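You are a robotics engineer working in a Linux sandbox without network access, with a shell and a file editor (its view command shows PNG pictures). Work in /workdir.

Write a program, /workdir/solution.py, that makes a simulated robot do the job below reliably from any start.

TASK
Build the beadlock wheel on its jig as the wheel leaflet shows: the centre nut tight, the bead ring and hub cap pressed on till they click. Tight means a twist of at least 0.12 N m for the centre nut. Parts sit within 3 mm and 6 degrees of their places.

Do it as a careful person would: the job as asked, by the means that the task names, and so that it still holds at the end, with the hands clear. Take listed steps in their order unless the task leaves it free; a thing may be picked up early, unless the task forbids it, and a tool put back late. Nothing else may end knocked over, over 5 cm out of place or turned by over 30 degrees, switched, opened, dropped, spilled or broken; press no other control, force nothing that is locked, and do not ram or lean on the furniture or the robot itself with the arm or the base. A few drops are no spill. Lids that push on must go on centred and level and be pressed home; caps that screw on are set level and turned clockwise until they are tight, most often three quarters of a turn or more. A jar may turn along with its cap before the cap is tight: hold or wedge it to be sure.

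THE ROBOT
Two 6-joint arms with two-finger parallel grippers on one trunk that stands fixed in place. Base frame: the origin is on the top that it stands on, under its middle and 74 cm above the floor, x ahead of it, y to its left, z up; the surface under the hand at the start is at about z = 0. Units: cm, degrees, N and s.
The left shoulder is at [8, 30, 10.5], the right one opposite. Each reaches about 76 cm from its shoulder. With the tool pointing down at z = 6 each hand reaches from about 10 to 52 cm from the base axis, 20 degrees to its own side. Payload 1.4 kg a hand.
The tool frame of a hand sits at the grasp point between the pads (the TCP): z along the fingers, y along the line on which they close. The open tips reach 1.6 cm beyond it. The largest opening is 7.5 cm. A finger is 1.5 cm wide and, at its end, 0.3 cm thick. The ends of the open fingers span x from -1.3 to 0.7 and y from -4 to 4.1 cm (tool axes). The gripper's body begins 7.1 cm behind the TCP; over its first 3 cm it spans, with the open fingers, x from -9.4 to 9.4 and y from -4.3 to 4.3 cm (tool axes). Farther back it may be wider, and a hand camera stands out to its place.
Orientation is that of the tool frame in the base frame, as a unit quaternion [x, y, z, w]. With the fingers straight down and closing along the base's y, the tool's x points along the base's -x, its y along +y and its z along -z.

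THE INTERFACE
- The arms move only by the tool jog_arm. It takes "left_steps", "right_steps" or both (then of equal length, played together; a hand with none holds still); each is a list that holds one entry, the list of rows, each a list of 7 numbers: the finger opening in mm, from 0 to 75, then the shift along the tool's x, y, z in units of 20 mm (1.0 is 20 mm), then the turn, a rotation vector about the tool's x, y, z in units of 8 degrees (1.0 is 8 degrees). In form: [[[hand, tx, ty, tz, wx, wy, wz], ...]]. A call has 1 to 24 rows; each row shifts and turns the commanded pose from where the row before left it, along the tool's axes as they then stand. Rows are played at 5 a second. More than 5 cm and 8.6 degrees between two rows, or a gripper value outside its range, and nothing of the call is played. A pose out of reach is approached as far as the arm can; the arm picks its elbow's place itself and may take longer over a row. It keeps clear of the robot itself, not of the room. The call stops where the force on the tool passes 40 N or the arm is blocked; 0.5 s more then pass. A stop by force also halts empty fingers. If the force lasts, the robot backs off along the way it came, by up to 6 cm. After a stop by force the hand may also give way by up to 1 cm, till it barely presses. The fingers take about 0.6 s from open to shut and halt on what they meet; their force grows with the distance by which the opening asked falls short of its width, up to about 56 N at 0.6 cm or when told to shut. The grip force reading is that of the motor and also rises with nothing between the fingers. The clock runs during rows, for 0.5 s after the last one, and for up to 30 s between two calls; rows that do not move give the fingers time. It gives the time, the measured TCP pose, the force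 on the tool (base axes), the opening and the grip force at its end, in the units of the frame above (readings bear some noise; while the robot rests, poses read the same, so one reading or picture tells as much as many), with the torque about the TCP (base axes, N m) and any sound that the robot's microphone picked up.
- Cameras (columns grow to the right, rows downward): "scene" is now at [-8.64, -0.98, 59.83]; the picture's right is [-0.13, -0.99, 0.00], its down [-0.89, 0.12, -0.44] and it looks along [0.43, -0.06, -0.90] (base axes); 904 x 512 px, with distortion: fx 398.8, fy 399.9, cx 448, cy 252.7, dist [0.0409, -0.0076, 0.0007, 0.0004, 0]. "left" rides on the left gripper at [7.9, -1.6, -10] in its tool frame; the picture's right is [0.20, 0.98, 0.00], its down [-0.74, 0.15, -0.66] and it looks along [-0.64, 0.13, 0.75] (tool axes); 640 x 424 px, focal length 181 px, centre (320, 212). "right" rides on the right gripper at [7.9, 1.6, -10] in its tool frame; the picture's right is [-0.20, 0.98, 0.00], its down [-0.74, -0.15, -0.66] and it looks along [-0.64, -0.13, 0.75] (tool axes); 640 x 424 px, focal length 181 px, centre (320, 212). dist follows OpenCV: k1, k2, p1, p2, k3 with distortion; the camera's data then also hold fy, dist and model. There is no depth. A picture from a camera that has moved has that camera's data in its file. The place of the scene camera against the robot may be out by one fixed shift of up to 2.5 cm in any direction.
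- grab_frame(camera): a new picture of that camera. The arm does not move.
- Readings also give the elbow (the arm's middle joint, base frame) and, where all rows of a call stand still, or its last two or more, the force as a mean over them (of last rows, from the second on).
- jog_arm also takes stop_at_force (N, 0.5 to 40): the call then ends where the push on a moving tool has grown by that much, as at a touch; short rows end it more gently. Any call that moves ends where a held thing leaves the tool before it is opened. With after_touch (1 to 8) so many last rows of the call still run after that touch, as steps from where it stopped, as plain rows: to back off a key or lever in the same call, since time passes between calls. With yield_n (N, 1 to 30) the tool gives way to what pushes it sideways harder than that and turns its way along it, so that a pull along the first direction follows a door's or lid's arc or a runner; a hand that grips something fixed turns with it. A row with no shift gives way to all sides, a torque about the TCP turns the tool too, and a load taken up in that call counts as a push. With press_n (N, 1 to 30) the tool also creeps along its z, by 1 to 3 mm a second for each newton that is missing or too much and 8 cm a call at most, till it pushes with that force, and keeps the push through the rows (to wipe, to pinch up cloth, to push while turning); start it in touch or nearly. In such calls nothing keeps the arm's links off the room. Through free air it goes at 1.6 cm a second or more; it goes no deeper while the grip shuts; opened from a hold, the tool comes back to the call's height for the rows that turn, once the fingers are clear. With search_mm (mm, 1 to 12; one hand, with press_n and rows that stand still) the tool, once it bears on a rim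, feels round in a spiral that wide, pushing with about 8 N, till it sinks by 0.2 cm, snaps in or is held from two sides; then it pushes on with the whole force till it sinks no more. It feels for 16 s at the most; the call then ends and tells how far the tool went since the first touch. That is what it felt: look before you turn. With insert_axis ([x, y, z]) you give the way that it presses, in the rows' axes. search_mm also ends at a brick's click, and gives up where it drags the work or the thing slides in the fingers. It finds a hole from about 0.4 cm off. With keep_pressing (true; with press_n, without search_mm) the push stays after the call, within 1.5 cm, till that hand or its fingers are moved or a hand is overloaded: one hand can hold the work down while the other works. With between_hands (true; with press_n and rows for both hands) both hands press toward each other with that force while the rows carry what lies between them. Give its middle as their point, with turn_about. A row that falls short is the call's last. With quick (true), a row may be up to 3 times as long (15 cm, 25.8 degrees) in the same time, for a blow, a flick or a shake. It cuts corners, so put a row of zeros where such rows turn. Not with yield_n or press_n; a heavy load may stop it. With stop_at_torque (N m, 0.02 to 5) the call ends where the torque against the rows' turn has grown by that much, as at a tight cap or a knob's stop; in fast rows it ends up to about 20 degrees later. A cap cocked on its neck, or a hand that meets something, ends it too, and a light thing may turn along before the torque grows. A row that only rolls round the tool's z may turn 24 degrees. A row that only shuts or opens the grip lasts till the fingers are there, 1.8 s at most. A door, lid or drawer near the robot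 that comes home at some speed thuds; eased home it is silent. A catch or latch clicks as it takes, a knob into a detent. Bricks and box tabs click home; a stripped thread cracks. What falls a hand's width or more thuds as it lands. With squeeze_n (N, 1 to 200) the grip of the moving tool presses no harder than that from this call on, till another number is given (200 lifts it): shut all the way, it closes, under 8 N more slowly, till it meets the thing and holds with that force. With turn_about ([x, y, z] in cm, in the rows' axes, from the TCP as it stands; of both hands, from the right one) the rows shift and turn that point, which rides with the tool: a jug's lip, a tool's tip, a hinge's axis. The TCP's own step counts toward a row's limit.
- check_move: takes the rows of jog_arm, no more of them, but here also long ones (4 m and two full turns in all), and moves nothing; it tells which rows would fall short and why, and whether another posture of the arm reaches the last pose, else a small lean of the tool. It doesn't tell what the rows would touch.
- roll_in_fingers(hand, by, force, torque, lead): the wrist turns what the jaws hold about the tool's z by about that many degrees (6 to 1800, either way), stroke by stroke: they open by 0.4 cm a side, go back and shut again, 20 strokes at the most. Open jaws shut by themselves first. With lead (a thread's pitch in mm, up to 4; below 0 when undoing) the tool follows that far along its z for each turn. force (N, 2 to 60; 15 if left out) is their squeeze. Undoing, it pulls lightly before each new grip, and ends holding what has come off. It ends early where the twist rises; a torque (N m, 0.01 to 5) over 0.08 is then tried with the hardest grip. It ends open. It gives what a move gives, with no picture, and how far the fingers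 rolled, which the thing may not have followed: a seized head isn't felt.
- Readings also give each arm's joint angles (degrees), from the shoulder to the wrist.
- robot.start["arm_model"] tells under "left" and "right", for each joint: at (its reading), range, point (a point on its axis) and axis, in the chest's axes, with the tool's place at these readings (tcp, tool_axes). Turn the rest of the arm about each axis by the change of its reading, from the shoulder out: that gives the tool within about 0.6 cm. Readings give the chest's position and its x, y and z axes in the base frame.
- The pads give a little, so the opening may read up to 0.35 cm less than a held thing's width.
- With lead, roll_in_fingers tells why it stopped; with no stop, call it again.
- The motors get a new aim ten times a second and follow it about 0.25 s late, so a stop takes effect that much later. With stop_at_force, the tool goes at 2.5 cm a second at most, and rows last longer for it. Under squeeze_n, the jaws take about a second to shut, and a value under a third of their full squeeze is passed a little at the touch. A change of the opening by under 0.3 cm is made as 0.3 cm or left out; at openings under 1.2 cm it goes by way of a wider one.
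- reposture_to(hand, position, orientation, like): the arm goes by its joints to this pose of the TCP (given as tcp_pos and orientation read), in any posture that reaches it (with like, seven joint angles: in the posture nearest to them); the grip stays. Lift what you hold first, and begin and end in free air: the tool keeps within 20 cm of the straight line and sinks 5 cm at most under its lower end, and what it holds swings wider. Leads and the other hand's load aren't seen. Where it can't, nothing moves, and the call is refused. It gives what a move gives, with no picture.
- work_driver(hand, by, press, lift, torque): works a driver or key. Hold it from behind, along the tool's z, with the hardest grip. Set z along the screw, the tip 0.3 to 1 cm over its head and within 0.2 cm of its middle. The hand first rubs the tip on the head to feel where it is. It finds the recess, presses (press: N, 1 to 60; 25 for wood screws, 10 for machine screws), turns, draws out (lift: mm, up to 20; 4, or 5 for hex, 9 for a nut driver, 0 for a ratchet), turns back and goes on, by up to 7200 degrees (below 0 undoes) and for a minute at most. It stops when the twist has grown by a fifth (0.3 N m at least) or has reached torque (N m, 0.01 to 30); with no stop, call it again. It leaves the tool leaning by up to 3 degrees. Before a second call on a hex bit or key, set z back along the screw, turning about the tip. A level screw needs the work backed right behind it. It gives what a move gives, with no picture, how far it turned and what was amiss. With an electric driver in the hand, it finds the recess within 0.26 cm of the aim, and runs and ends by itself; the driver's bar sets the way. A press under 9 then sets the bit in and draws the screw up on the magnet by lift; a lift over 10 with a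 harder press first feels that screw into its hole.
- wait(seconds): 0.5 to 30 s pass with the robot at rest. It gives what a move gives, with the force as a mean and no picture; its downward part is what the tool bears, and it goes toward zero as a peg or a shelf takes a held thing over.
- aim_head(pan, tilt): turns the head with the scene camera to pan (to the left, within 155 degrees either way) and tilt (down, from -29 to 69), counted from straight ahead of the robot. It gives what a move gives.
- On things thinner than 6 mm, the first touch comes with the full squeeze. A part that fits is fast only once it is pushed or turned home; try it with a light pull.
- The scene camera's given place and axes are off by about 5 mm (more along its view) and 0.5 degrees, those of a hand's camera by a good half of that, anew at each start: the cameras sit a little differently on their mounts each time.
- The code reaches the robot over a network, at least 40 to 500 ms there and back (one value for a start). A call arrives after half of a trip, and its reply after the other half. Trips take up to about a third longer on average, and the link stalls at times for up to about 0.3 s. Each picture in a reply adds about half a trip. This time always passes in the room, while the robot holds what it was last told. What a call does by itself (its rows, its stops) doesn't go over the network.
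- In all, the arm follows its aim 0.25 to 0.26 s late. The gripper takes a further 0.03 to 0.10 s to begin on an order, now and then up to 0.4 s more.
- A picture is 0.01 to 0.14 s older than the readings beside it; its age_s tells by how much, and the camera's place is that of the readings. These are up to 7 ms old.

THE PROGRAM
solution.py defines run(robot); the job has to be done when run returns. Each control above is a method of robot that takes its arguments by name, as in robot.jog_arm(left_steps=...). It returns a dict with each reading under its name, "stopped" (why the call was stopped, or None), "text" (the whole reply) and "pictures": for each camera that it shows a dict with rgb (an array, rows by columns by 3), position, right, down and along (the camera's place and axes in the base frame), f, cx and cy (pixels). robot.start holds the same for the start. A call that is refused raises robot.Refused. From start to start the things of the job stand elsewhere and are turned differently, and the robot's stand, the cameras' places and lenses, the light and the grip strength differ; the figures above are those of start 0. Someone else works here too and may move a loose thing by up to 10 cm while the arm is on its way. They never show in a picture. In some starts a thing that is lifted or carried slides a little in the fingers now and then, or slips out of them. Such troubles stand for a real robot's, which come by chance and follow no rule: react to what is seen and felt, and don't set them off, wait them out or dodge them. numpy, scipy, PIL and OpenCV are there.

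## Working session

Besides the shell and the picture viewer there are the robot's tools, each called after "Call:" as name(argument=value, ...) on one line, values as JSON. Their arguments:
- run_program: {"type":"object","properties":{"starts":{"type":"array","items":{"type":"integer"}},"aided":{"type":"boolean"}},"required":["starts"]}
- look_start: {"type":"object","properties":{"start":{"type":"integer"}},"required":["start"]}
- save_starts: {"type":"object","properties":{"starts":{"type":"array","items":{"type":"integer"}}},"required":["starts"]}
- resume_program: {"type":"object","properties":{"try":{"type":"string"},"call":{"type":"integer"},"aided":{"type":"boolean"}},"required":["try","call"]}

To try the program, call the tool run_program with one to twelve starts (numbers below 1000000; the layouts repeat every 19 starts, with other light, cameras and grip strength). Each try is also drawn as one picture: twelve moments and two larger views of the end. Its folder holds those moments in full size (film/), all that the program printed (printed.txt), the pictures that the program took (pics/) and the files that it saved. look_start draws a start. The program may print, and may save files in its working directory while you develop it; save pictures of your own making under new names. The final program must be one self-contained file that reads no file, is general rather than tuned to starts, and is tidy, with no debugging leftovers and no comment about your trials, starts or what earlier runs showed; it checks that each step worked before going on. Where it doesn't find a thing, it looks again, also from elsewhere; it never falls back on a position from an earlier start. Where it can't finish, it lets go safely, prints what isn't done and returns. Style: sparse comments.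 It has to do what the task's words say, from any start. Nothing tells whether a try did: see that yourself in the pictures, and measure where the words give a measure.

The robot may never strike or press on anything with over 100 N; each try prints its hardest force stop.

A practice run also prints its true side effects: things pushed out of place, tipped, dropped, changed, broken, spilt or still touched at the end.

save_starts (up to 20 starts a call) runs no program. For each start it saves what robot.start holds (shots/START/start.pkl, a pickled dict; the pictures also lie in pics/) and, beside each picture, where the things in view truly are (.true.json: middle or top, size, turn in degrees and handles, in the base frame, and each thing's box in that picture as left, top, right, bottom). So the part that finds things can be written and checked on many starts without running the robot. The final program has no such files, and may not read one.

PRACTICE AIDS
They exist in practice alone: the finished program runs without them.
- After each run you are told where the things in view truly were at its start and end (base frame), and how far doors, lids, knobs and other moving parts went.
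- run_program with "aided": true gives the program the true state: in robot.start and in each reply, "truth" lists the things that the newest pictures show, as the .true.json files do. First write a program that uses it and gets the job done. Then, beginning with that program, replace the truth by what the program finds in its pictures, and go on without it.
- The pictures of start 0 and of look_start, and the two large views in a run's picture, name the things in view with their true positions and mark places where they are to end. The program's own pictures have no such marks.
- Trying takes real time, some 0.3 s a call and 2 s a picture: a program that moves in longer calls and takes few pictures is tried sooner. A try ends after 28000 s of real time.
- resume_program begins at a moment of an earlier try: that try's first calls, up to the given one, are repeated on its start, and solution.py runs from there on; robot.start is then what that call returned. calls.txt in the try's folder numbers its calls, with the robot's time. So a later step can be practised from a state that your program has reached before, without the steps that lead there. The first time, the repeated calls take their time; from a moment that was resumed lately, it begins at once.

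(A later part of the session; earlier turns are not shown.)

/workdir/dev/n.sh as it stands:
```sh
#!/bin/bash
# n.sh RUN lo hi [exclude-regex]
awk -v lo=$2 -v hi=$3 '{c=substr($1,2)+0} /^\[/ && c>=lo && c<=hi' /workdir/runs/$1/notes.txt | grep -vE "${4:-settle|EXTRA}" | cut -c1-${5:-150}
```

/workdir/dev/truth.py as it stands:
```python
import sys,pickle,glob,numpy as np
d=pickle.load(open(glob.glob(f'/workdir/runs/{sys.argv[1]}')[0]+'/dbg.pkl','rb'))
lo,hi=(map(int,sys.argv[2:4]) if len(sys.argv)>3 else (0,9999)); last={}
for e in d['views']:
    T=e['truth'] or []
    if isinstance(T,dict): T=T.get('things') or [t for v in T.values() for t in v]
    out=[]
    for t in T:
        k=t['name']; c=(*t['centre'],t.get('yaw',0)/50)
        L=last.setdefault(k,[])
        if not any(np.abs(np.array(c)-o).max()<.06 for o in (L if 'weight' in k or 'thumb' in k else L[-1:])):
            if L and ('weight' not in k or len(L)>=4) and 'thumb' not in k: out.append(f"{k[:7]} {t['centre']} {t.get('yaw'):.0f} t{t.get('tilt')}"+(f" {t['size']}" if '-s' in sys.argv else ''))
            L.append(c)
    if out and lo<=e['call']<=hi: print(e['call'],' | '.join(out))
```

```bash
cd /workdir/dev; cat r.sh; for s in 50 51 52; do echo "=== $s"; W=130 ./r.sh 044_start$s 0 400 '== |TROUBLE|gripped|put down|STOP' | head -50; done
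```

```text
#!/bin/bash
# r.sh RUN lo hi [include-regex]: notes merged with truth changes
( ./n.sh $1 $2 $3 'settle|EXTRA|check' ${W:-125} | grep -E "${4:-TROUBLE|located.*False True|gripped|put down|seated|STOP|plan}"; python3 truth.py $1 $2 $3 | grep -v "wheel l" | sed -E 's/^([0-9]+) /[\1]      T /' | cut -c1-${W:-125} ) | sort -s -t'[' -k2,2n | sed -E 's/ +/ /g'
=== 50
[0] ===== find the jig
[48] ===== flip bead ring
[48] ===== again
[55] gripped 5.61 25.30 [ 0.54 -0.19 3.06]
[59] put down [ 37.82 -22.24 2.43] 75.06 66.00 [-0.66 0.69 -3.99] [ 0.6 -0.6 0.5]
[64] ===== again
[67] T bead ri [34.3, -24.5, 0.5] -23 t180
[86] gripped 5.68 21.10 [0.42 0.3 2.9 ]
[87] T bead ri [34.4, -24.5, 0.5] -23 t180
[91] put down [ 37.76 -22.36 2.42] 74.84 66.00 [-1.16 -0.48 -3.01] [-0.4 -0.1 -0.2]
[96] ===== again
[99] T bead ri [33.2, -25.2, 0.5] -13 t0
[107] ===== back bead ring
[107] ===== again
[109] ===== flip front rim half
[109] ===== again
[125] gripped 5.91 26.30 [-0.14 -0.93 1.06]
[126] T front r [16.1, 0.1, 1.0] 161 t0
[129] put down [15.05 2.34 2.52] 88.53 52.00 [-0.33 1.38 4.13] [0.2 0.3 4.6]
[134] ===== again
[139] T front r [9.7, 1.1, 1.0] -126 t0
[145] ===== back front rim half
[145] ===== again
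[158] T front r [8.8, -6.6, 1.0] -125 t0
[176] ===== flip centre nut
[181] ===== again
[188] gripped 1.96 25.90 [-0.66 -0.66 -0.09]
[189] T centre [26.6, 8.2, 0.5] 135 t0
[192] T centre [29.1, -6.0, 9.9] 120 t0
[201] TROUBLE the centre nut does not seem to be in its place
[201] ===== again
[201] T centre [22.8, -1.0, 1.0] 129 t90
[223] gripped 1.96 25.30 [ 0.21 -0.02 2.42]
[224] T front r [8.8, -6.7, 1.0] -125 t0 | centre [22.9, -1.0, 1.0] 132 t90
[227] put down [14.25 4.07 0. ] 12.99 45.00 [ 0.97 1.34 -3.52] [ 0.1 -0.1 -0.2]
[232] ===== again
[232] ===== back centre nut
[232] ===== again
[234] T centre [13.3, 4.5, 0.5] -87 t0
[250] ===== flip hub cap
[255] ===== again
[266] gripped 1.40 20.50 [ 1.52 -0.41 2.46]
[267] T hub cap [34.1, -34.2, 0.6] -156 t1
[270] put down [ 40.46 -16.49 0.74] 95.71 45.00 [1. 0.76 7.38] [ 0.5 -0.4 7.4]
[275] ===== again
[279] T hub cap [40.6, -19.5, 0.6] -175 t0
[290] gripped 1.38 26.30 [-0.04 -0.52 1.43]
[291] T hub cap [40.5, -19.6, 0.6] -175 t0
[294] T hub cap [29.1, -6.1, 10.1] 170 t0
[303] TROUBLE the hub cap does not seem to be in its place
=== 51
[0] ===== find the jig
[47] ===== flip bead ring
[47] ===== again
[53] gripped 5.60 21.50 [-0.02 -0. 1.34]
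[57] put down [ 30.83 -18.94 2.42] 82.25 59.00 [-0.86 -0.38 2.57] [-1.4 0.2 4.3]
[62] ===== again
[65] T bead ri [30.5, -15.7, 0.5] -67 t180
[80] gripped 5.62 22.40 [-0.32 -0.13 1.53]
[81] T bead ri [30.5, -15.9, 0.5] -67 t180
[84] put down [ 30.92 -18.89 2.43] 82.01 59.00 [0.1 0.2 2.03] [-0.7 1.3 2.2]
[89] ===== again
[92] T bead ri [30.6, -15.2, 0.5] -15 t0
[100] ===== back bead ring
[100] ===== again
[102] ===== flip front rim half
[102] ===== again
[112] T front r [8.3, -12.0, 1.0] -148 t0
[132] gripped 5.91 22.00 [ 0.02 -0.11 -0.84]
[132] TROUBLE the front rim half is not between the fingers
[137] ===== again
[139] T front r [8.3, -11.9, 1.0] -149 t0
[155] gripped 0.00 31.30 [-0.76 -0.36 0.79]
[155] TROUBLE the front rim half is not between the fingers
[160] ===== again
[169] ===== back front rim half
[169] ===== again
[180] ===== flip centre nut
[185] ===== again
[193] gripped 1.96 20.10 [ 0.05 -0.25 0.31]
[194] T centre [25.1, 8.4, 0.5] 95 t0
[197] put down [ 17.59 -13.45 1. ] 102.12 39.00 [1.17 0.49 2.79] [-0.2 -1.7 4.1]
[202] ===== again
[206] T bead ri [30.7, -15.0, 0.5] -15 t0 | centre [18.3, -13.0, 1.0] 56 t90
[210] gripped 1.96 22.00 [-0.75 0.04 0.17]
[211] T centre [18.1, -13.2, 1.0] 57 t90
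[213] put down [ 17.53 -13.3 1. ] 90.00 0.00 [-0.31 -0.31 -0.39] [0.5 0.4 3.6]
[218] ===== again
[227] T centre [17.7, -13.2, 1.0] 87 t90
[237] gripped 1.98 22.10 [ 0.26 0.62 -0.01]
[238] T centre [17.7, -13.3, 1.0] 87 t90
[241] put down [ 17.18 -13.17 0. ] 11.91 39.00 [1.16 0.56 5.98] [3.1 0.7 6. ]
[246] ===== again
[246] ===== back centre nut
[246] ===== again
[248] T centre [18.5, -13.1, 0.5] 163 t180
[267] gripped 2.09 22.60 [0.18 0.55 1.6 ]
[268] T centre [18.6, -13.2, 0.5] 162 t180
[271] put down [ 17.58 -13.45 0.99] 101.86 39.00 [0.96 0.51 3.01] [-0.3 -0.3 5.2]
[276] ===== again
[280] T bead ri [30.9, -14.7, 0.5] -15 t0 | centre [18.5, -12.9, 1.0] 57 t90
=== 52
[0] ===== find the jig
[47] ===== flip bead ring
[47] ===== again
[56] TROUBLE the bead ring is in the fingers' way
[61] ===== again
[65] T brass w [38.8, -14.8, 1.1] -168 t0
[71] ===== back bead ring
[71] ===== again
[73] ===== flip front rim half
[73] ===== again
[84] gripped 5.92 25.10 [-0.25 -0.71 1.15]
[88] put down [24.89 21.47 2.52] 81.84 59.00 [-0.65 0.48 2.52] [-1.6 -0.8 3.8]
[93] ===== again
[96] T front r [27.6, 25.9, 1.0] -38 t0
[103] ===== back front rim half
[103] ===== again
[107] T front r [21.4, 27.8, 1.0] -38 t0
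[109] TROUBLE the front rim half is not where it was
[109] ===== flip centre nut
[114] ===== again
[120] gripped 1.96 23.10 [-0.26 -0.1 0.36]
[121] T centre [32.7, -6.4, 0.5] -10 t0
[124] T centre [29.1, 4.0, 9.8] -10 t0
[133] TROUBLE the centre nut does not seem to be in its place
[133] ===== again
[133] T centre [44.2, 11.5, 1.0] 110 t90
[148] gripped 1.96 24.60 [0.64 0.17 0.52]
[149] T centre [44.2, 11.6, 1.0] -166 t90
[151] put down [16.78 14.35 0.99] 90.34 0.00 [-0.35 0.73 0.09] [ 0.2 -0.6 4.1]
[156] ===== again
[158] T centre [17.2, 14.2, 1.0] -175 t90
[162] gripped 1.96 22.50 [0.76 0.29 0.54]
[163] T centre [17.1, 14.4, 1.0] 93 t90
[166] put down [17.41 14.27 0. ] 12.11 39.00 [ 0.92 -0.58 0.07] [-0.8 -0.7 2.7]
[171] ===== again
[171] ===== back centre nut
[171] ===== again
[173] T centre [17.2, 14.1, 0.5] -175 t0
[182] ===== flip hub cap
[187] ===== again
[199] gripped 1.40 25.50 [-0.84 -2.7 3.39]
[200] T brass w [31.0, -14.5, 1.1] -101 t0 | brass w [38.9, -14.8, 1.1] -167 t0 | hub cap [34.8, -22.5, 0.6] 61 t1
[204] put down [13.76 -8.11 0.73] 101.31 39.00 [ 0.87 -0.22 0.51] [ 0. -1.4 4.5]
[209] ===== again
[223] T brass w [33.4, -16.9, 0.6] -116 t90 | hub cap [12.8, -8.5, 0.7] 132 t90
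[234] gripped 1.36 24.70 [0.93 0.02 1.41]
[235] T hub cap [12.8, -8.5, 0.8] 44 t90
[238] put down [13.74 -7.31 0.73] 89.85 16.00 [ 0.16 -0.1 -0.28] [0.2 0.8 2.5]
[243] ===== again
[250] T hub cap [13.0, -8.0, 0.7] -139 t90
```

```bash
cd /workdir; cat src/g_bench.py
```

```text
# ---------------------------------------------------------------- keeping track of the bench

class Wheel(Thing):
    """What has been built so far. Its frame is the jig's, turned along with the rear half."""

    def __init__(self):
        super().__init__(JIG, frame())
        self.fitted = []
        self.landmarks = JIG

    @property
    def on_top(self):
        return [Part(kind, self.pose @ frame(place)) for kind, place in self.fitted[-3:]]

    def count(self, kind):
        return sum(other is kind for other, _ in self.fitted)

    def covers(self, part, margin=0.0):
        """The share of the part that lies under the wheel."""
        return self.hides(part.middle + 200 * UP, part.skin, -margin).mean()

    def seats(self, kind):
        """The poses, in the wheel's frame, in which the part would be in its place."""
        if kind is not WEIGHT:
            return [frame(kind.seat * UP, turn * UP) for turn in np.arange(0, 360, kind.period or 15)]
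        taken = [place for other, place in self.fitted if other is WEIGHT]
        return [frame(place) for place in POCKETS + kind.seat * UP if all(norm(place - other) > 1 for other in taken)]

    def perches(self, kind):
        """Poses in which a fallen part may have come to rest on the wheel: in its place, on top, or leaning."""
        poses = self.seats(kind)[:kind.count]
        if kind.small:
            poses += [frame(spot + z * UP) for spot in grid(3, 0.6) for z in (7.3, 8.1) if self.count(FRONT)]
        else:
            for way, out, tilt, z in itertools.product(compass(12), (0.5, 1), (25, 45), np.arange(1, 9, 0.7)):
                upright = frame(out * kind.shape.radius * way + z * UP)
                poses.append(turned_about_middle(kind, upright, tilt * np.cross(UP, way)))
        return [self.pose @ pose for pose in poses]

    def seat_at(self, kind, pose):
        """The free seat that a part in this pose fills, or None."""
        if tilt_of(pose) < (12 if kind.small else 5):
            for seat in self.seats(kind):
                if norm(Part(kind, self.pose @ seat).middle - Part(kind, pose).middle) < 0.33:
                    return seat
        return None

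    def add(self, kind, seat):
        self.fitted.append((kind, seat[:3, 3]))
        self.reshape()

    def take_off(self):
        """No longer counts the last part as fitted, and returns it."""
        part = self.on_top[-1]
        self.fitted.pop()
        self.reshape()
        return part

    def fasten(self):
        kind = self.take_off().kind
        self.add(kind, frame((kind.seat - kind.sink) * UP))

    def reshape(self):
        tubes = [(kind, tube) for kind, place in self.fitted for tube in kind.shape.shifted(place).tubes]
        covered = (FRONT.seat + 0.5) * self.count(FRONT)
        self.shape = Shape(*JIG.tubes, *(tube for _, tube in tubes))
        self.landmarks = Shape(*[tube for kind, tube in tubes if kind is not TYRE and tube[5] > covered] or JIG.tubes)

    def locate(self, view):
        """The wheel's pose as it appears in this picture."""
        if self.count(TYRE):
            view = view.behind([Thing(TYRE.shape.shifted(TYRE.seat * UP), self.pose)])
        pockets_show = self.count(REAR) and not self.count(INNER)
        pose, score = fit([view], self.landmarks, self.pose, [0.08, 0.08, 0.03, 0, 0, 3 * pockets_show])
        tile(view, [(self.landmarks, pose)] + view.blockers[1:2], f'wheel {score:.2f}')  #dbg
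        note('  wheel', (pose[:3, 3] - self.place) * 10, heading(pose[:, 0]), score)  #dbg
        if score < (0.03 if self.count(FRONT) else 0.08):
            raise Failure("the wheel is not as it was left")
        self.pose = frame(self.place, pose[:3, :3])
        return pose


class Bench:
    """Finds the jig and the loose parts, and keeps their poses up to date."""

    def __init__(self, robot, room):
        self.robot, self.room = robot, room
        self.workers, self.strangers = [], []
        self.jig, self.wheel = Thing(JIG_PLATE, frame()), Wheel()
        self.scene_shift = frame()

    @property
    def loose(self):
        return [thing for thing in self.room.things if isinstance(thing, Part)]

    def scene(self):
        picture = self.robot.grab_frame(camera="scene")["pictures"]["scene"]
        view = View(picture, self.scene_shift @ View.reported_pose(picture))
        keep(None, view)  #dbg
        return view

    def set_up(self):
        self.room.make_way(None)
        for pan in (None, 0, -40, 40):
            if pan is not None:
                self.robot.aim_head(pan=pan, tilt=58)
            scene = self.scene()
            if (guess := find_jig(scene)) is not None:
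                break
        else:
            raise Failure("the jig was not found")
        self.jig.pose = guess
        views = self.calibrate()
        self.scene_shift = frame(self.jig.place - guess[:3, 3])
        scene.pose = self.scene_shift @ scene.pose
        self.wheel.pose = self.jig.pose
        self.room.things += [self.jig, self.wheel]
        self.survey(views + [scene])

    def viewpoints(self, arm, target, count):
        """Poses that show the target from postures that differ as much as they can."""
        poses = []
        for turn, pitch, distance, slant in lattice((-80, -40, 0, 40, 80), (0, 20, 40), (19, 26), (10, 25, 38)):
            turned = tool_turn(heading(target - arm.base) + turn, pitch)
            sight = turned @ rotation(slant * LEFT) @ arm.mount[:3, 2]
            pose = frame(target - distance * sight - turned @ arm.mount[:3, 3], turned)
            hand = apply(pose, hand_skin(7.5)) - self.jig.place
            gap = min(self.room.clearance(arm, pose), hand[:, 2].min() - CLUTTER, FLANK - np.abs(hand[:, 1]).max())
            if gap > 1.5 and arm.margin(pose) > 5 and self.room.leeway(arm, pose) > BERTH:
                poses.append(pose)
        if len(poses) < count:
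            return []
        postures = np.array([arm.solve(pose) for pose in poses]) * (2, 1, 1, 1, 1.5, 0.5)
        chosen = [int(np.argmax([pose[2, 3] for pose in poses]))]
        while len(chosen) < count:
            chosen.append(int(norm(postures[:, None] - postures[chosen]).min(1).argmax()))
        return [poses[k] for k in chosen[:1] + sorted(chosen[1:], key=lambda k: postures[k, 5])]

    def calibrate(self):
        calibration, shots, self.workers = Calibration(self.room.arms, self.jig), {}, []
        for arm in self.room.arms:
            shots[arm] = []
            for pose in self.viewpoints(arm, self.jig.place + UP, 10):
                self.room.travel(arm, pose)
                shots[arm].append(arm.snapshot())
                keep(arm, arm.view(*shots[arm][-1])); DBG['views'][-1]['joints'] = shots[arm][-1][1]  #dbg
            if shots[arm]:
                calibrate_mount(arm, [picture for picture, *_ in shots[arm]])
                if sum(calibration.add(arm, shot) for shot in shots[arm]) >= 5:
                    self.workers.append(arm)
                note('cal', arm.side, arm.errors[:6], calibration.values[:6], calibration.rms.max(), len(calibration.rms), self.jig.place)  #dbg
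                self.room.park(arm)
        if not self.workers:
            raise Failure("neither hand's camera could make out the jig")
        for e, v in zip([e for e in DBG['views'] if 'joints' in e], [arm.view(*shot) for arm in shots for shot in shots[arm]]): e.update(pose=v.pose, tool=v.blockers[0][1])  #dbg
        return [arm.view(*shot) for arm in shots for shot in shots[arm]]

    def missing(self, kind):
        return kind.count - self.wheel.count(kind) - sum(part.kind is kind for part in self.loose)

    def others(self, part):
        return [thing for thing in self.loose + [self.wheel] if thing is not part]

    def is_free(self, pose, kind, but=None):
        return all(norm(thing.place[:2] - pose[:2, 3]) > thing.shape.radius + kind.shape.radius - 0.5
                   for thing in self.loose if thing is not but) and norm(pose[:2, 3] - self.jig.place[:2]) > 4

    def survey(self, views):
        found = [(support, pose, kind) for kind in KINDS for pose, support in tally(views, kind, self.jig.place)]
        for support, pose, kind in sorted(found, key=lambda entry: -entry[0]):
            if support > 0.15: note('found' if self.is_free(pose, kind) and self.missing(kind) else '  spurned', kind.name, pose[:2, 3], support)  #dbg
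            if support > 0.15 and self.missing(kind) and self.is_free(pose, kind):
                self.room.things.append(Part(kind, pose))
        if not self.missing(CAP):
            places = [pose[:3, 3] for pose, _ in tally(views, THUMB_NUT, self.jig.place)]
            self.strangers = [place for place in places if all(norm(place - part.place) > 6 for part in self.loose)]
        corners = [thing.place + sign * (thing.shape.radius + 3) for thing in self.loose for sign in (-1, 1)]
        corners += [self.jig.place - 14, self.jig.place + 14]
        self.room.surveyed = np.min(corners, axis=0), np.max(corners, axis=0)

    def track(self, view, part):
        """Tells whether the picture shows the part, where it was or where someone has moved it to."""
        view, kind = view.behind(self.others(part)), part.kind
        pose, score = pinpoint(view, kind, part.pose, 0.8)
        first = score  #dbg
        for other, likely in sightings(view, kind, self.jig.place) if score < 0.25 else []:
            if likely > max(0.25, score + 0.1) and norm(other[:3, 3] - part.place) < 14 and self.is_free(other, kind, part):
                pose, score = pinpoint(view, kind, other, 0.3)
        if first < 0.2 or norm(difference(pose, part.pose)[0]) > 0.8 or norm(view.eye - part.place) < 21: note('  track', kind.name, *difference(pose, part.pose), first, score, round(norm(view.eye - part.place)))  #dbg
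        if first < 0.2 or norm(view.eye - part.place) < 21: tile(view, [(part.shape, pose)], f'track {score:.2f}')  #dbg
        if score > 0.14:
            part.pose = pose
        return score > 0.14

    def review(self, view, but=None):
        for part in self.loose:
            in_sight = view.behind(self.others(part)).shows(apply(part.pose, part.shape.skin)).mean() > 0.8
            if part is not but and in_sight and view.pixel_size(part.place) < 0.2:
                self.track(view, part)

    def sift(self, view, part):
        """The view with all that is known to be something else set aside."""
        alike = [other for other in self.loose + self.wheel.on_top if other.kind.colour == part.kind.colour]
        return view.behind(self.others(part)).discounting(other for other in alike if other is not part and part.kind.small)

    def look_around(self, spot):
        """Pictures of a spot from several sides. Where the arms lack room, they aim nearer to the jig."""
        for target in np.linspace(spot, self.jig.place + 10 * UP, 5):
            for arm in sorted(self.workers, key=lambda arm: abs(norm(spot - arm.base) - 32)):
                views = []
                for pose in self.viewpoints(arm, target, 4):
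                    self.room.make_way(arm)
                    self.room.travel(arm, pose)
                    views.append(arm.look())
                if views:
                    return views
        raise Failure("no hand has room to look around")

    def could_rest(self, part):
        """Whether the part would rest on the table or on something, without cutting into it."""
        if part.place[0] > self.jig.place[0] + 23 or any(norm(part.middle - other.middle) < 1.1 for other in self.loose):
            return False
        if any(norm(part.middle - arm.base) < 10 for arm in self.room.arms):
            return False
        if not part.kind.small and self.wheel.covers(part) > 0.6:
            return False
        waist = apply(part.pose, part.shape.skin * (1, 1, 0) + part.shape.height / 2 * UP * part.kind.small)
        gap = min(thing.distance(np.vstack([part.skin, waist])) for thing in self.loose + [self.wheel, self.jig])
        flat = Part(part.kind, laid_flat(part.kind, part.pose))
        lies_flat = norm(part.skin - flat.skin).max() < (0.3 if part.kind.small else 0.9)
        borne = (part.kind.small or self.is_free(part.pose, part.kind)) if lies_flat else gap < 0.9
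        return borne and min(gap, part.skin[:, 2].min()) > -0.45

    def suspects(self, view, kind, level=0):
        return [place for place in likely_places(view, kind, self.jig.place, level)
                if all(norm(place - stranger) > 2.5 for stranger in self.strangers)]

    def hints(self, part):
        """Spots worth a closer look: where the part was, what the head's camera suggests, and all round the jig."""
        yield part.place * (1, 1, 0)
        self.room.make_way(None)
        places = self.suspects(self.sift(self.scene(), part), part.kind)
        places = [place for place in places if self.is_free(frame(place), part.kind)]
        yield from sorted(places, key=lambda place: norm(place - part.place))[:2]
        yield from self.jig.place + compass(4, -90) * (14, 20, 0)

    def guesses(self, views, kind):
        """Poses worth trying: upright at any height, on its side on the table, or on the wheel."""
        levels = np.arange(0, 9.5, 0.8)
        poses = [frame(place) for view in views for level in levels for place in self.suspects(view, kind, level)]
        if kind in (INNER, FRONT):
            for pose in spaced([pose for pose in poses if 1 < pose[2, 3] < 2], 0.8):
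                poses += [laid_flat(kind, turned_about_middle(kind, pose, tip)) for tip in compass(12) * kind.recline]
        return [pose for pose in poses + self.wheel.perches(kind) if self.could_rest(Part(kind, pose))]

    def identify(self, views, part):
        """The pose in which these pictures show the lost part, or None."""
        views, kind = [self.sift(view, part) for view in views], part.kind
        for pose, score in sorted(locate(views, kind, self.guesses(views, kind)), key=lambda entry: -entry[1]):
            found = Part(kind, pose)
            if found.perched and self.could_rest(found): DBG['perched'] = max(DBG.get('perched', 0), score)  #dbg
            if score > (0.09 if found.perched else 0.17) and self.could_rest(found):
                if kind is not CAP or np.mean([is_thumb_nut(view, pose) for view in views]) < 0.4:
                    note('  located', kind.name, found.middle, tilt_of(right_way_round(views, kind, pose)), score, False, True)  #dbg
                    for view in views: tile(view, [(kind.shape, pose)], 'located')  #dbg
                    if DBG.get('all'): continue  #dbg
                    return right_way_round(views, kind, pose)
        note('  located nothing')  #dbg
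        return None

    def search(self, part):
        haze = Thing(Shape((0, 0, 0, 12, 0, part.skin[:, 2].max())), frame(part.place * (1, 1, 0)))
        for spot in self.hints(part):
            self.room.things.append(haze)
            try:
                views = self.look_around(spot)
            finally:
                self.room.things.remove(haze)
            for view in views[:2]:
                self.review(view)
            if (pose := self.identify(views, part)) is not None:
                return pose
        raise Missing(f"the {part.kind.name} was not found")

    def find(self, kind):
        """A loose part of this kind, searched for if it has been lost or not seen yet."""
        parts = sorted((part for part in self.loose if part.kind is kind), key=lambda part: not part.lost)
        part = parts[0] if parts else Part(kind, self.jig.pose)
        if part.lost or not parts:
            self.room.things = [thing for thing in self.room.things if thing is not part]
            try:
                part.lost = part.tumbled = True
                part.pose, part.lost = self.search(part), False
            finally:
                self.room.things.insert(0, part)
        return part

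    def book(self, part):
        """Counts the part as fitted if it is in its place, and tells whether it is."""
        seat = self.wheel.seat_at(part.kind, part.pose)
        if seat is not None:
            self.room.things.remove(part)
            self.wheel.add(part.kind, seat)
        return seat is not None

    def free_spot(self, part, arm):
        """A place near the jig with room for the part and the hand."""
        spots = self.jig.place + grid(20, 2)
        spots = spots[(spots[:, 0] < self.jig.place[0] + 12) & (norm(spots - arm.base) > 17 + part.shape.radius)]
        gaps = [norm((spots - thing.place)[:, :2]) - thing.shape.radius - part.shape.radius
                for thing in self.room.things + [Thing(HEAD_POST, frame())] if thing is not part]
        return spots[np.argmin(((norm(spots - arm.base) - 28) / 4) ** 2 + np.maximum(9 - np.min(gaps, axis=0), 0) ** 2)]
```

```bash
cd /workdir; cat src/h_handling.py src/j_job.py
```

```text
# ---------------------------------------------------------------- picking and placing

PAD = np.array([0, 0, FINGERTIP - 0.45])
GRIP_ROOM = 1.4
PITCHES = 0, 8, -8, 16, -16, 24, -24, 32, -32, 39, -39, 45, -45
STEEP_PITCHES = 52, -52, 59, -59, 66, -66
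DETOUR_COST = 12


class Handling:
    """Brings one part to the wheel, or first to a spot and pose from which that can be done."""

    def __init__(self, bench, part):
        self.bench, self.room, self.wheel = bench, bench.room, bench.wheel
        self.part, self.kind, self.clicks = part, part.kind, bench.room.clicks
        self.opening = round(min(part.width + GRIP_ROOM, 7.5), 1)
        self.look_rise = 1.5 + min(self.kind.shape.height - self.kind.tips, 2)

    def grasps(self, arm, pitch):
        part, (along, aside) = self.part, self.kind.offset
        tips = max(apply(frame(turn=-pitch * LEFT), lattice((-0.55, 0.6), [0], [FINGERTIP]) - PAD)[:, 2])
        yaws = heading(part.place - arm.base) + np.arange(-105, 106, 15)
        if not part.toppled:
            lean = rotation(tilt_of(part.pose) * unit(np.cross(UP, part.pose[:3, 2])))
            pad = apply(part.pose, (self.kind.tips + tips) * UP)
            return [frame(pad, lean @ tool_turn(yaw, pitch)) @ frame((along, side, 0) - PAD)
                    for yaw in yaws for side in {aside, -aside}]
        if tilt_of(part.pose) < 135:
            yaws = heading(part.pose[:, 2]) + np.array([0, 180])
        pad = np.append(part.waist[:2], max(part.waist[2], part.skin[:, 2].min() + 0.1 + tips))
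        turns = [tool_turn(yaw, pitch) for yaw in yaws]
        return [frame(pad - 0.45 * self.kind.small * turn[:, 2] * (1, 1, 0), turn) @ frame(-PAD) for turn in turns]

    def headroom(self, pose):
        """How far the hand could go down before it comes too near the table."""
        return min(apply(pose, hand_skin(self.opening))[:, 2].min(), apply(pose, HAND_BODY)[:, 2].min() - 0.6)

    def cost(self, arm, pose, rise, skip=()):
        """How awkward a pose is, if the tool must also come straight down to it from the given rise."""
        joints = arm.solve(pose)
        margin = arm.kinematics.margin(joints)
        if margin < 3 or (margin := min(margin, arm.margin(nudged(pose, rise * UP)))) < 3:
            return np.inf
        leeway, points = self.room.leeway(arm, pose), apply(pose, hand_skin(self.opening))
        if leeway < -0.3 or self.headroom(pose) < 0:
            return np.inf
        room = min(self.room.elbow_room(points, [self.part, *skip]), leeway)
        posture = ((joints[5] / 110) ** 2 + (joints[0] / 100) ** 2 + 0.2 * max(-20 - joints[1], 0)
                   + (max(60 - joints[2], 0) / 20) ** 2 + 0.06 * max(8 - margin, 0) ** 2)
        return posture + 4 * max(1.6 - room, 0) ** 2 + 0.25 * max(BERTH - leeway, 0) ** 2

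    def grasp_cost(self, arm, grasp):
        """Adds for a turn of the hand, a blocked sight of the part and like grasps that have been tried."""
        turned = norm(difference(grasp, arm.pose)[1]) > 5
        hidden = self.wheel.hides(apply(self.above(grasp), arm.mount[:3, 3]), self.part.skin).mean()
        repeats = sum(norm(difference(grasp, tried)[1]) < 25 for tried in self.part.tried)
        return self.cost(arm, grasp, self.look_rise) + 0.5 * turned + 4 * hidden + 1.5 * repeats ** 2

    def best_seat(self, arm, grip):
        """The cost of the seat that suits this grip best, and that seat."""
        seats = self.wheel.seats(self.kind)
        if self.kind is WEIGHT:
            # The stud has to pass between the fingers.
            facing = heading(inverse(grip)[:, 1]) - 90
            seats = [nudged(seat, turn=(heading(seat[:, 3]) + turn - facing) * UP) for seat in seats for turn in (0, 180)]
        costs = [self.cost(arm, self.wheel.pose @ seat @ inverse(grip), self.kind.entry + 1.5, [self.wheel])
                 for seat in seats]
        return min(costs), seats[np.argmin(costs)]

    def best_rest(self, arm, grip):
        """The cost of setting the part down on a free spot, upright or else on its side, and the tool's pose there."""
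        spot, best = self.bench.free_spot(self.part, arm), (np.inf, None)
        for pitch, turn in itertools.product(PITCHES + STEEP_PITCHES, range(-90, 91, 30)):
            pose = frame(turn=tool_turn(heading(spot - arm.base) + turn, pitch))
            held = Thing(self.kind.shape, self.kind.righted(pose @ grip))
            tilt = tilt_of(held.pose)
            if (lean := min(tilt, abs(tilt - self.kind.recline))) < 21:
                low = held.skin[:, 2].min()
                fall = max(low + 0.1 - self.headroom(pose), 0)
                pose = nudged(pose, spot - np.append(held.middle[:2], low - fall))
                cost = self.cost(arm, pose, 2) + (lean / 6) ** 2 + 3 * fall + 20 * (tilt > 45)
                best = min(best, (cost, pose), key=lambda option: option[0])
        return best

    def plan(self, arms):
        """The arm and grasp that serve best, and whether they can take the part straight to its seat."""
        part, least, best = self.part, np.inf, None
        for pitch, arm in itertools.product(PITCHES, arms):
            floor = (pitch / 16) ** 2
            if floor > least:
                break
            poses = self.grasps(arm, pitch)
            costs = [floor + self.grasp_cost(arm, pose) for pose in poses]
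            for k in np.argsort(costs)[:6]:
                if costs[k] < least:
                    grip = inverse(poses[k]) @ part.pose
                    direct = self.best_seat(arm, grip)[0] if tilt_of(part.pose) < 4 else np.inf
                    detour = DETOUR_COST + self.best_rest(arm, grip)[0] if direct > DETOUR_COST else np.inf
                    total = costs[k] + min(direct, detour)
                    if total < least and self.room.allows(arm, poses[k]) and self.room.allows(arm, self.above(poses[k])):
                        least, best = total, (arm, poses[k], direct < detour)
        if best is None:
            raise part.lose("seems to lie where no hand can take it")
        note('plan', part.kind.name, best[0].side, best[2], least, 'pitch', 180 - tilt_of(best[1]), best[0].solve(best[1]).round())  #dbg
        return best

    def above(self, grasp):
        return nudged(grasp, self.look_rise * UP)

    def sight(self, arm, pose):
        """Tells whether the part shows from this pose, or else from higher up, out of the hand's shadow."""
        for rise in (0, 6):
            self.room.travel(arm, self.room.raised(arm, pose, pose[2, 3] + rise))
            view = arm.look()
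            self.bench.review(view, but=self.part)
            if self.bench.track(view, self.part):
                if self.part.tumbled:
                    self.part.pose = right_way_round([self.bench.sift(view, self.part)], self.kind, self.part.pose)
                return True
        return False

    def approach(self):
        """Brings a hand over the part, till a picture from there bears out the plan."""
        part = self.part
        for _ in range(4):
            arm, grasp, _ = self.plan(self.bench.workers)
            self.room.make_way(arm)
            arm.opening, expected = min(self.opening + 2.5, 7.5), part.place
            part.tried.append(grasp)
            if not self.sight(arm, self.above(grasp)) and not part.perched:
                break
            part.tried.pop()
            if norm(part.place - expected) < 1.5:
                return self.plan([arm])
        raise part.lose("is not where it was")

    def pick(self, arm, grasp):
        self.part.tried.append(grasp)
        arm.opening = self.opening
        if norm(difference(grasp, arm.pose)[1]) > 5:
            self.room.travel(arm, self.above(grasp))
        else:
            arm.move(self.above(grasp), 0.5)
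        self.room.slide(arm, grasp)
        arm.settle(grasp, 0.1, 0.2)
        if arm.pose[2, 3] > grasp[2, 3] + 0.5:
            raise self.part.lose("is in the fingers' way")
        arm.set_fingers(0, squeeze_n=self.kind.squeeze)
        note('gripped', arm.gap, arm.reply[arm.side + '_grip_force'], difference(arm.pose, grasp)[0] * 10)  #dbg
        if abs(arm.gap - self.part.width) > min(0.22 * self.part.width, 0.45):
            raise self.part.lose("is not between the fingers")
        arm.load, arm.grip = self.part, inverse(arm.pose) @ self.part.pose
        arm.grip[1, 3] = np.sign(arm.grip[1, 3]) * self.kind.offset[1]
        self.measure_grip(arm, arm.look(), lifted=False)

    def draw_clear(self, arm):
        """A part that reaches under the wheel would hook it on the way up."""
        part = self.part
        outward = (part.middle - self.wheel.place) * (1, 1, 0)
        if norm(outward) > max(0.9 * part.shape.radius, 2.2) and self.wheel.covers(part, 0.3) > 0:
            arm.move(nudged(arm.pose, 2.5 * unit(outward) + 0.5 * UP), 0.4, free=False)

    def check_hold(self, arm):
        if arm.gap < self.part.width - 0.6:
            raise Failure(f"the {self.kind.name} slipped out of the fingers")

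    def measure_grip(self, arm, view, lifted=True):
        """Fits the held part in the picture: it may have slid along the pads."""
        self.check_hold(arm)
        view, kind, tool = self.bench.sift(view, self.part), self.kind, arm.pose
        held = Thing(kind.shape, expected := tool @ arm.grip)
        if lifted and self.wheel.hides(view.eye, held.skin).mean() > 0.3:
            return held
        aside, sight = tool[:3, 1], unit(held.middle - view.eye)
        level = unit(np.cross(aside, UP))
        along = unit(np.cross(sight, aside)) if lifted else level
        swivel = np.r_[np.radians(np.cross(UP, held.place - apply(tool, PAD))), UP]
        spread = [np.r_[0.12 * along, 0, 0, 0], np.r_[0.03 * aside, 0, 0, 0], 2 * swivel * (kind in (REAR, TYRE))]
        if lifted and not kind.small:
            slides = lattice(np.arange(-0.7, 0.75, 0.07), np.arange(-1.68, 0.45, 0.07)) @ [level, UP]
        else:
            slides = np.outer(np.arange(-0.9, 0.91, 0.05), along)
        pose, score = refit(view, kind, expected, slides, np.transpose(spread))
        note('  grip', *(np.array(difference(inverse(tool) @ pose, arm.grip)) * [[10], [1]]).round(1), score, arm.gap)  #dbg
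        tile(view, [(kind.shape, pose)], f'grip {score:.2f}')  #dbg
        DBG['views'][-1].update(held=KINDS.index(kind), lifted=lifted, got=pose, score=score, wheel=(self.wheel.shape.tubes, self.wheel.pose))  #dbg
        if score > 0.1:
            # One picture does not tell well which way a part went, so a fresh grip is better.
            shift = pose[:3, 3] - held.place
            slid = norm(shift - 0.6 * sight * (shift @ sight)) > (0.24 if kind.small else 0.4)
            if lifted and slid and len(self.part.tried) < 4:
                raise Failure(f"the {kind.name} slid in the fingers")
            arm.grip = inverse(tool) @ pose
        return Thing(kind.shape, tool @ arm.grip)

    def line_up(self, arm, seat, offset):
        """Holds the part just over its seat, by sight. Returns the tool's pose for the part seated."""
        for _ in range(3):
            view = arm.look()
            held = self.measure_grip(arm, view)
            goal = self.wheel.locate(view.behind([held])) @ seat @ inverse(arm.grip) @ frame(offset * AHEAD)
            shift, turn = difference(goal, arm.pose)
            arm.settle(nudged(goal, (self.kind.entry + 0.5) * UP), sway=0.2)
            if norm(shift[:2]) < 0.3 and norm(turn) < 3:
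                break
        return goal

    def work_in(self, arm, goal):
        """Lowers the part on the arm's own give, and circles where it catches. Tells whether it went in."""
        radius, near = 0, np.clip(0.45 * self.kind.entry, 0.26, 0.45)
        for _ in range(16):
            height = arm.pose[2, 3] - goal[2, 3]
            push = nudged(goal, max(height - (0.6 if radius else 1.2), -0.4) * UP)
            circle = [nudged(push, radius * spoke) for spoke in compass(12)] + [push] if radius else []
            arm.follow(line(nudged(goal, height * UP), push, 0.25) + circle + [push], free=False)
            left = arm.pose[2, 3] - goal[2, 3]
            note('  work', radius, height, '->', (difference(arm.pose, goal)[0] * 10).round(1), arm.force, arm.gap)  #dbg
            self.check_hold(arm)
            if self.room.clicks > self.clicks or (left < near and push[2, 3] < goal[2, 3] - 0.2):
                return True
            radius = radius + 0.17 if left > push[2, 3] - goal[2, 3] + 0.3 else 0
            if radius > 0.55:
                break
        return left < max(self.kind.entry - 0.8, 0.65 * self.kind.entry)

    def seat(self, arm):
        """Carries the held part to the wheel and sets it in its place."""
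        _, seat = self.best_seat(arm, arm.grip)

        def hover():
            return nudged(self.wheel.pose @ seat @ inverse(arm.grip), (self.kind.entry + 0.6) * UP)

        self.room.travel(arm, self.room.raised(arm, hover(), self.room.clear_height(arm, hover(), 0.6)))
        if arm.pose[2, 3] > hover()[2, 3] + 1:
            self.measure_grip(arm, arm.look())
        self.room.slide(arm, hover())
        for offset in (0, 0.22, -0.22):
            if self.work_in(arm, self.line_up(arm, seat, offset)):
                self.part.pose = self.wheel.pose @ seat
                return self.let_go(arm)
            arm.move(nudged(arm.pose, (hover()[2, 3] - arm.pose[2, 3]) * UP), free=False)
        raise Failure(f"the {self.kind.name} would not go into its place")

    def let_go(self, arm):
        arm.set_fingers(arm.gap + (0.6 if self.kind is WEIGHT else 0.9))
        arm.load = None
        self.room.rise(arm)
        arm.set_fingers(7.5)

    def put_down(self, arm):
        _, goal = self.best_rest(arm, arm.grip)
        if goal is None:
            raise Failure(f"there is no room to put the {self.kind.name} down")
        self.room.travel(arm, nudged(goal, 1.2 * UP))
        arm.move(nudged(goal, -0.25 * UP), 0.3, free=False)
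        self.part.pose = laid_flat(self.kind, arm.pose @ arm.grip)
        self.part.lost = self.part.toppled and not self.kind.small
        note('put down', self.part.place, tilt_of(goal @ arm.grip), 180 - tilt_of(goal), difference(arm.pose, goal)[0] * 10, arm.force)  #dbg
        self.let_go(arm)

    def check_seated(self, arm):
        view, part = self.bench.sift(arm.look(), self.part), self.part
        rises = lattice([0], [0], np.arange(0, self.kind.entry + 0.3, 0.07))
        pose, score = refit(view, self.kind, part.pose, rises, [0.1, 0.1, 0.05, 1, 1, 3 * (self.kind is REAR)])
        note('seated', self.kind.name, *(np.array(difference(pose, part.pose)) * [[10], [1]]).round(1), score, likeness(view, self.kind, pose))  #dbg
        tile(view, [(self.kind.shape, pose)], 'seated')  #dbg
        in_place = score > 0.06 and self.wheel.seat_at(self.kind, pose) is not None
        if not in_place and self.room.clicks == self.clicks:
            raise part.lose("does not seem to be in its place")

    def carry(self):
        arm, grasp, direct = self.approach()
        self.pick(arm, grasp)
        self.draw_clear(arm)
        if direct:
            self.seat(arm)
            self.check_seated(arm)
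        else:
            self.put_down(arm)


# ---------------------------------------------------------------- the job

class Job:
    TRIES = 9

    def __init__(self, robot):
        self.room = Room([Arm(robot, side) for side in ("left", "right")])
        self.bench = Bench(robot, self.room)
        self.fastening = Fastening(self.bench)

    @property
    def troubles(self):
        return Failure, self.bench.robot.Refused, ValueError

    def steps_left(self):
        """What is still to be done, in the leaflet's order: each step's name and the call that does it."""
        steps = [] if self.room.things else [("find the jig", self.bench.set_up)]
        for kind in KINDS:
            steps += [(f"fit the {kind.name}", functools.partial(self.fit, kind))] * (kind.count - self.bench.wheel.count(kind))
            if kind in (BEAD, CAP)[self.room.clicks:]:
                steps.append((f"press the {kind.name} home", functools.partial(self.press, kind)))
            if kind is NUT and not self.fastening.tight:
                steps.append(("tighten the centre nut", self.fastening.tighten))
        return steps

    def fit(self, kind):
        part = self.bench.find(kind)
        if not self.bench.book(part):
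            Handling(self.bench, part).carry()
            self.bench.book(part)

    def press(self, kind):
        if not self.fastening.press_home(kind):
            if self.bench.wheel.fitted[-1][0] is not kind:
                raise Failure(f"the {kind.name} did not click")
            part = self.bench.wheel.take_off()
            self.room.things.append(part)
            raise part.lose("did not click")

    def free_hands(self):
        """Puts down what is still held, and lifts the open hands clear."""
        for arm in self.room.arms:
            if (part := arm.load) is not None:
                arm.set_fingers(0)
                if abs(arm.gap - part.width) < 0.6:
                    Handling(self.bench, part).put_down(arm)
                else:
                    arm.load, part.pose, part.lost = None, arm.pose @ arm.grip, True
            if arm.opening < 7.5:
                arm.set_fingers(arm.opening or arm.gap + 0.8)
                self.room.rise(arm)
                arm.set_fingers(7.5)

    def build(self):
        tries, troubled = collections.Counter(), False
        while steps := self.steps_left():
            name, step = steps[0]
            if not troubled: checkpoint(self, name)  #dbg
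            tries[len(steps)] += 1
            if tries[len(steps)] > self.TRIES:
                return
            try:
                if troubled:
                    self.free_hands()
                    checkpoint(self, 'again')  #dbg
                troubled = False
                step()
            except self.troubles as trouble:
                print(f"Trouble: {trouble}.")
                note('TROUBLE', trouble)  #dbg
                tries[len(steps)] += self.TRIES // 2 * isinstance(trouble, Missing)
                troubled = True

    def stand_back(self):
        for _ in range(3):
            try:
                self.free_hands()
                return self.room.make_way(None)
            except self.troubles as trouble:
                print(f"Trouble: {trouble}.")


def run(robot):
    job = Job(robot)
    try:
        job.build()
    finally:
        checkpoint(job, 'end')  #dbg
        job.stand_back()
        job.bench.scene()  #dbg
        left = dict(job.steps_left())
        print(f"Not done: {', '.join(left)}." if left else "The wheel is built.")
```

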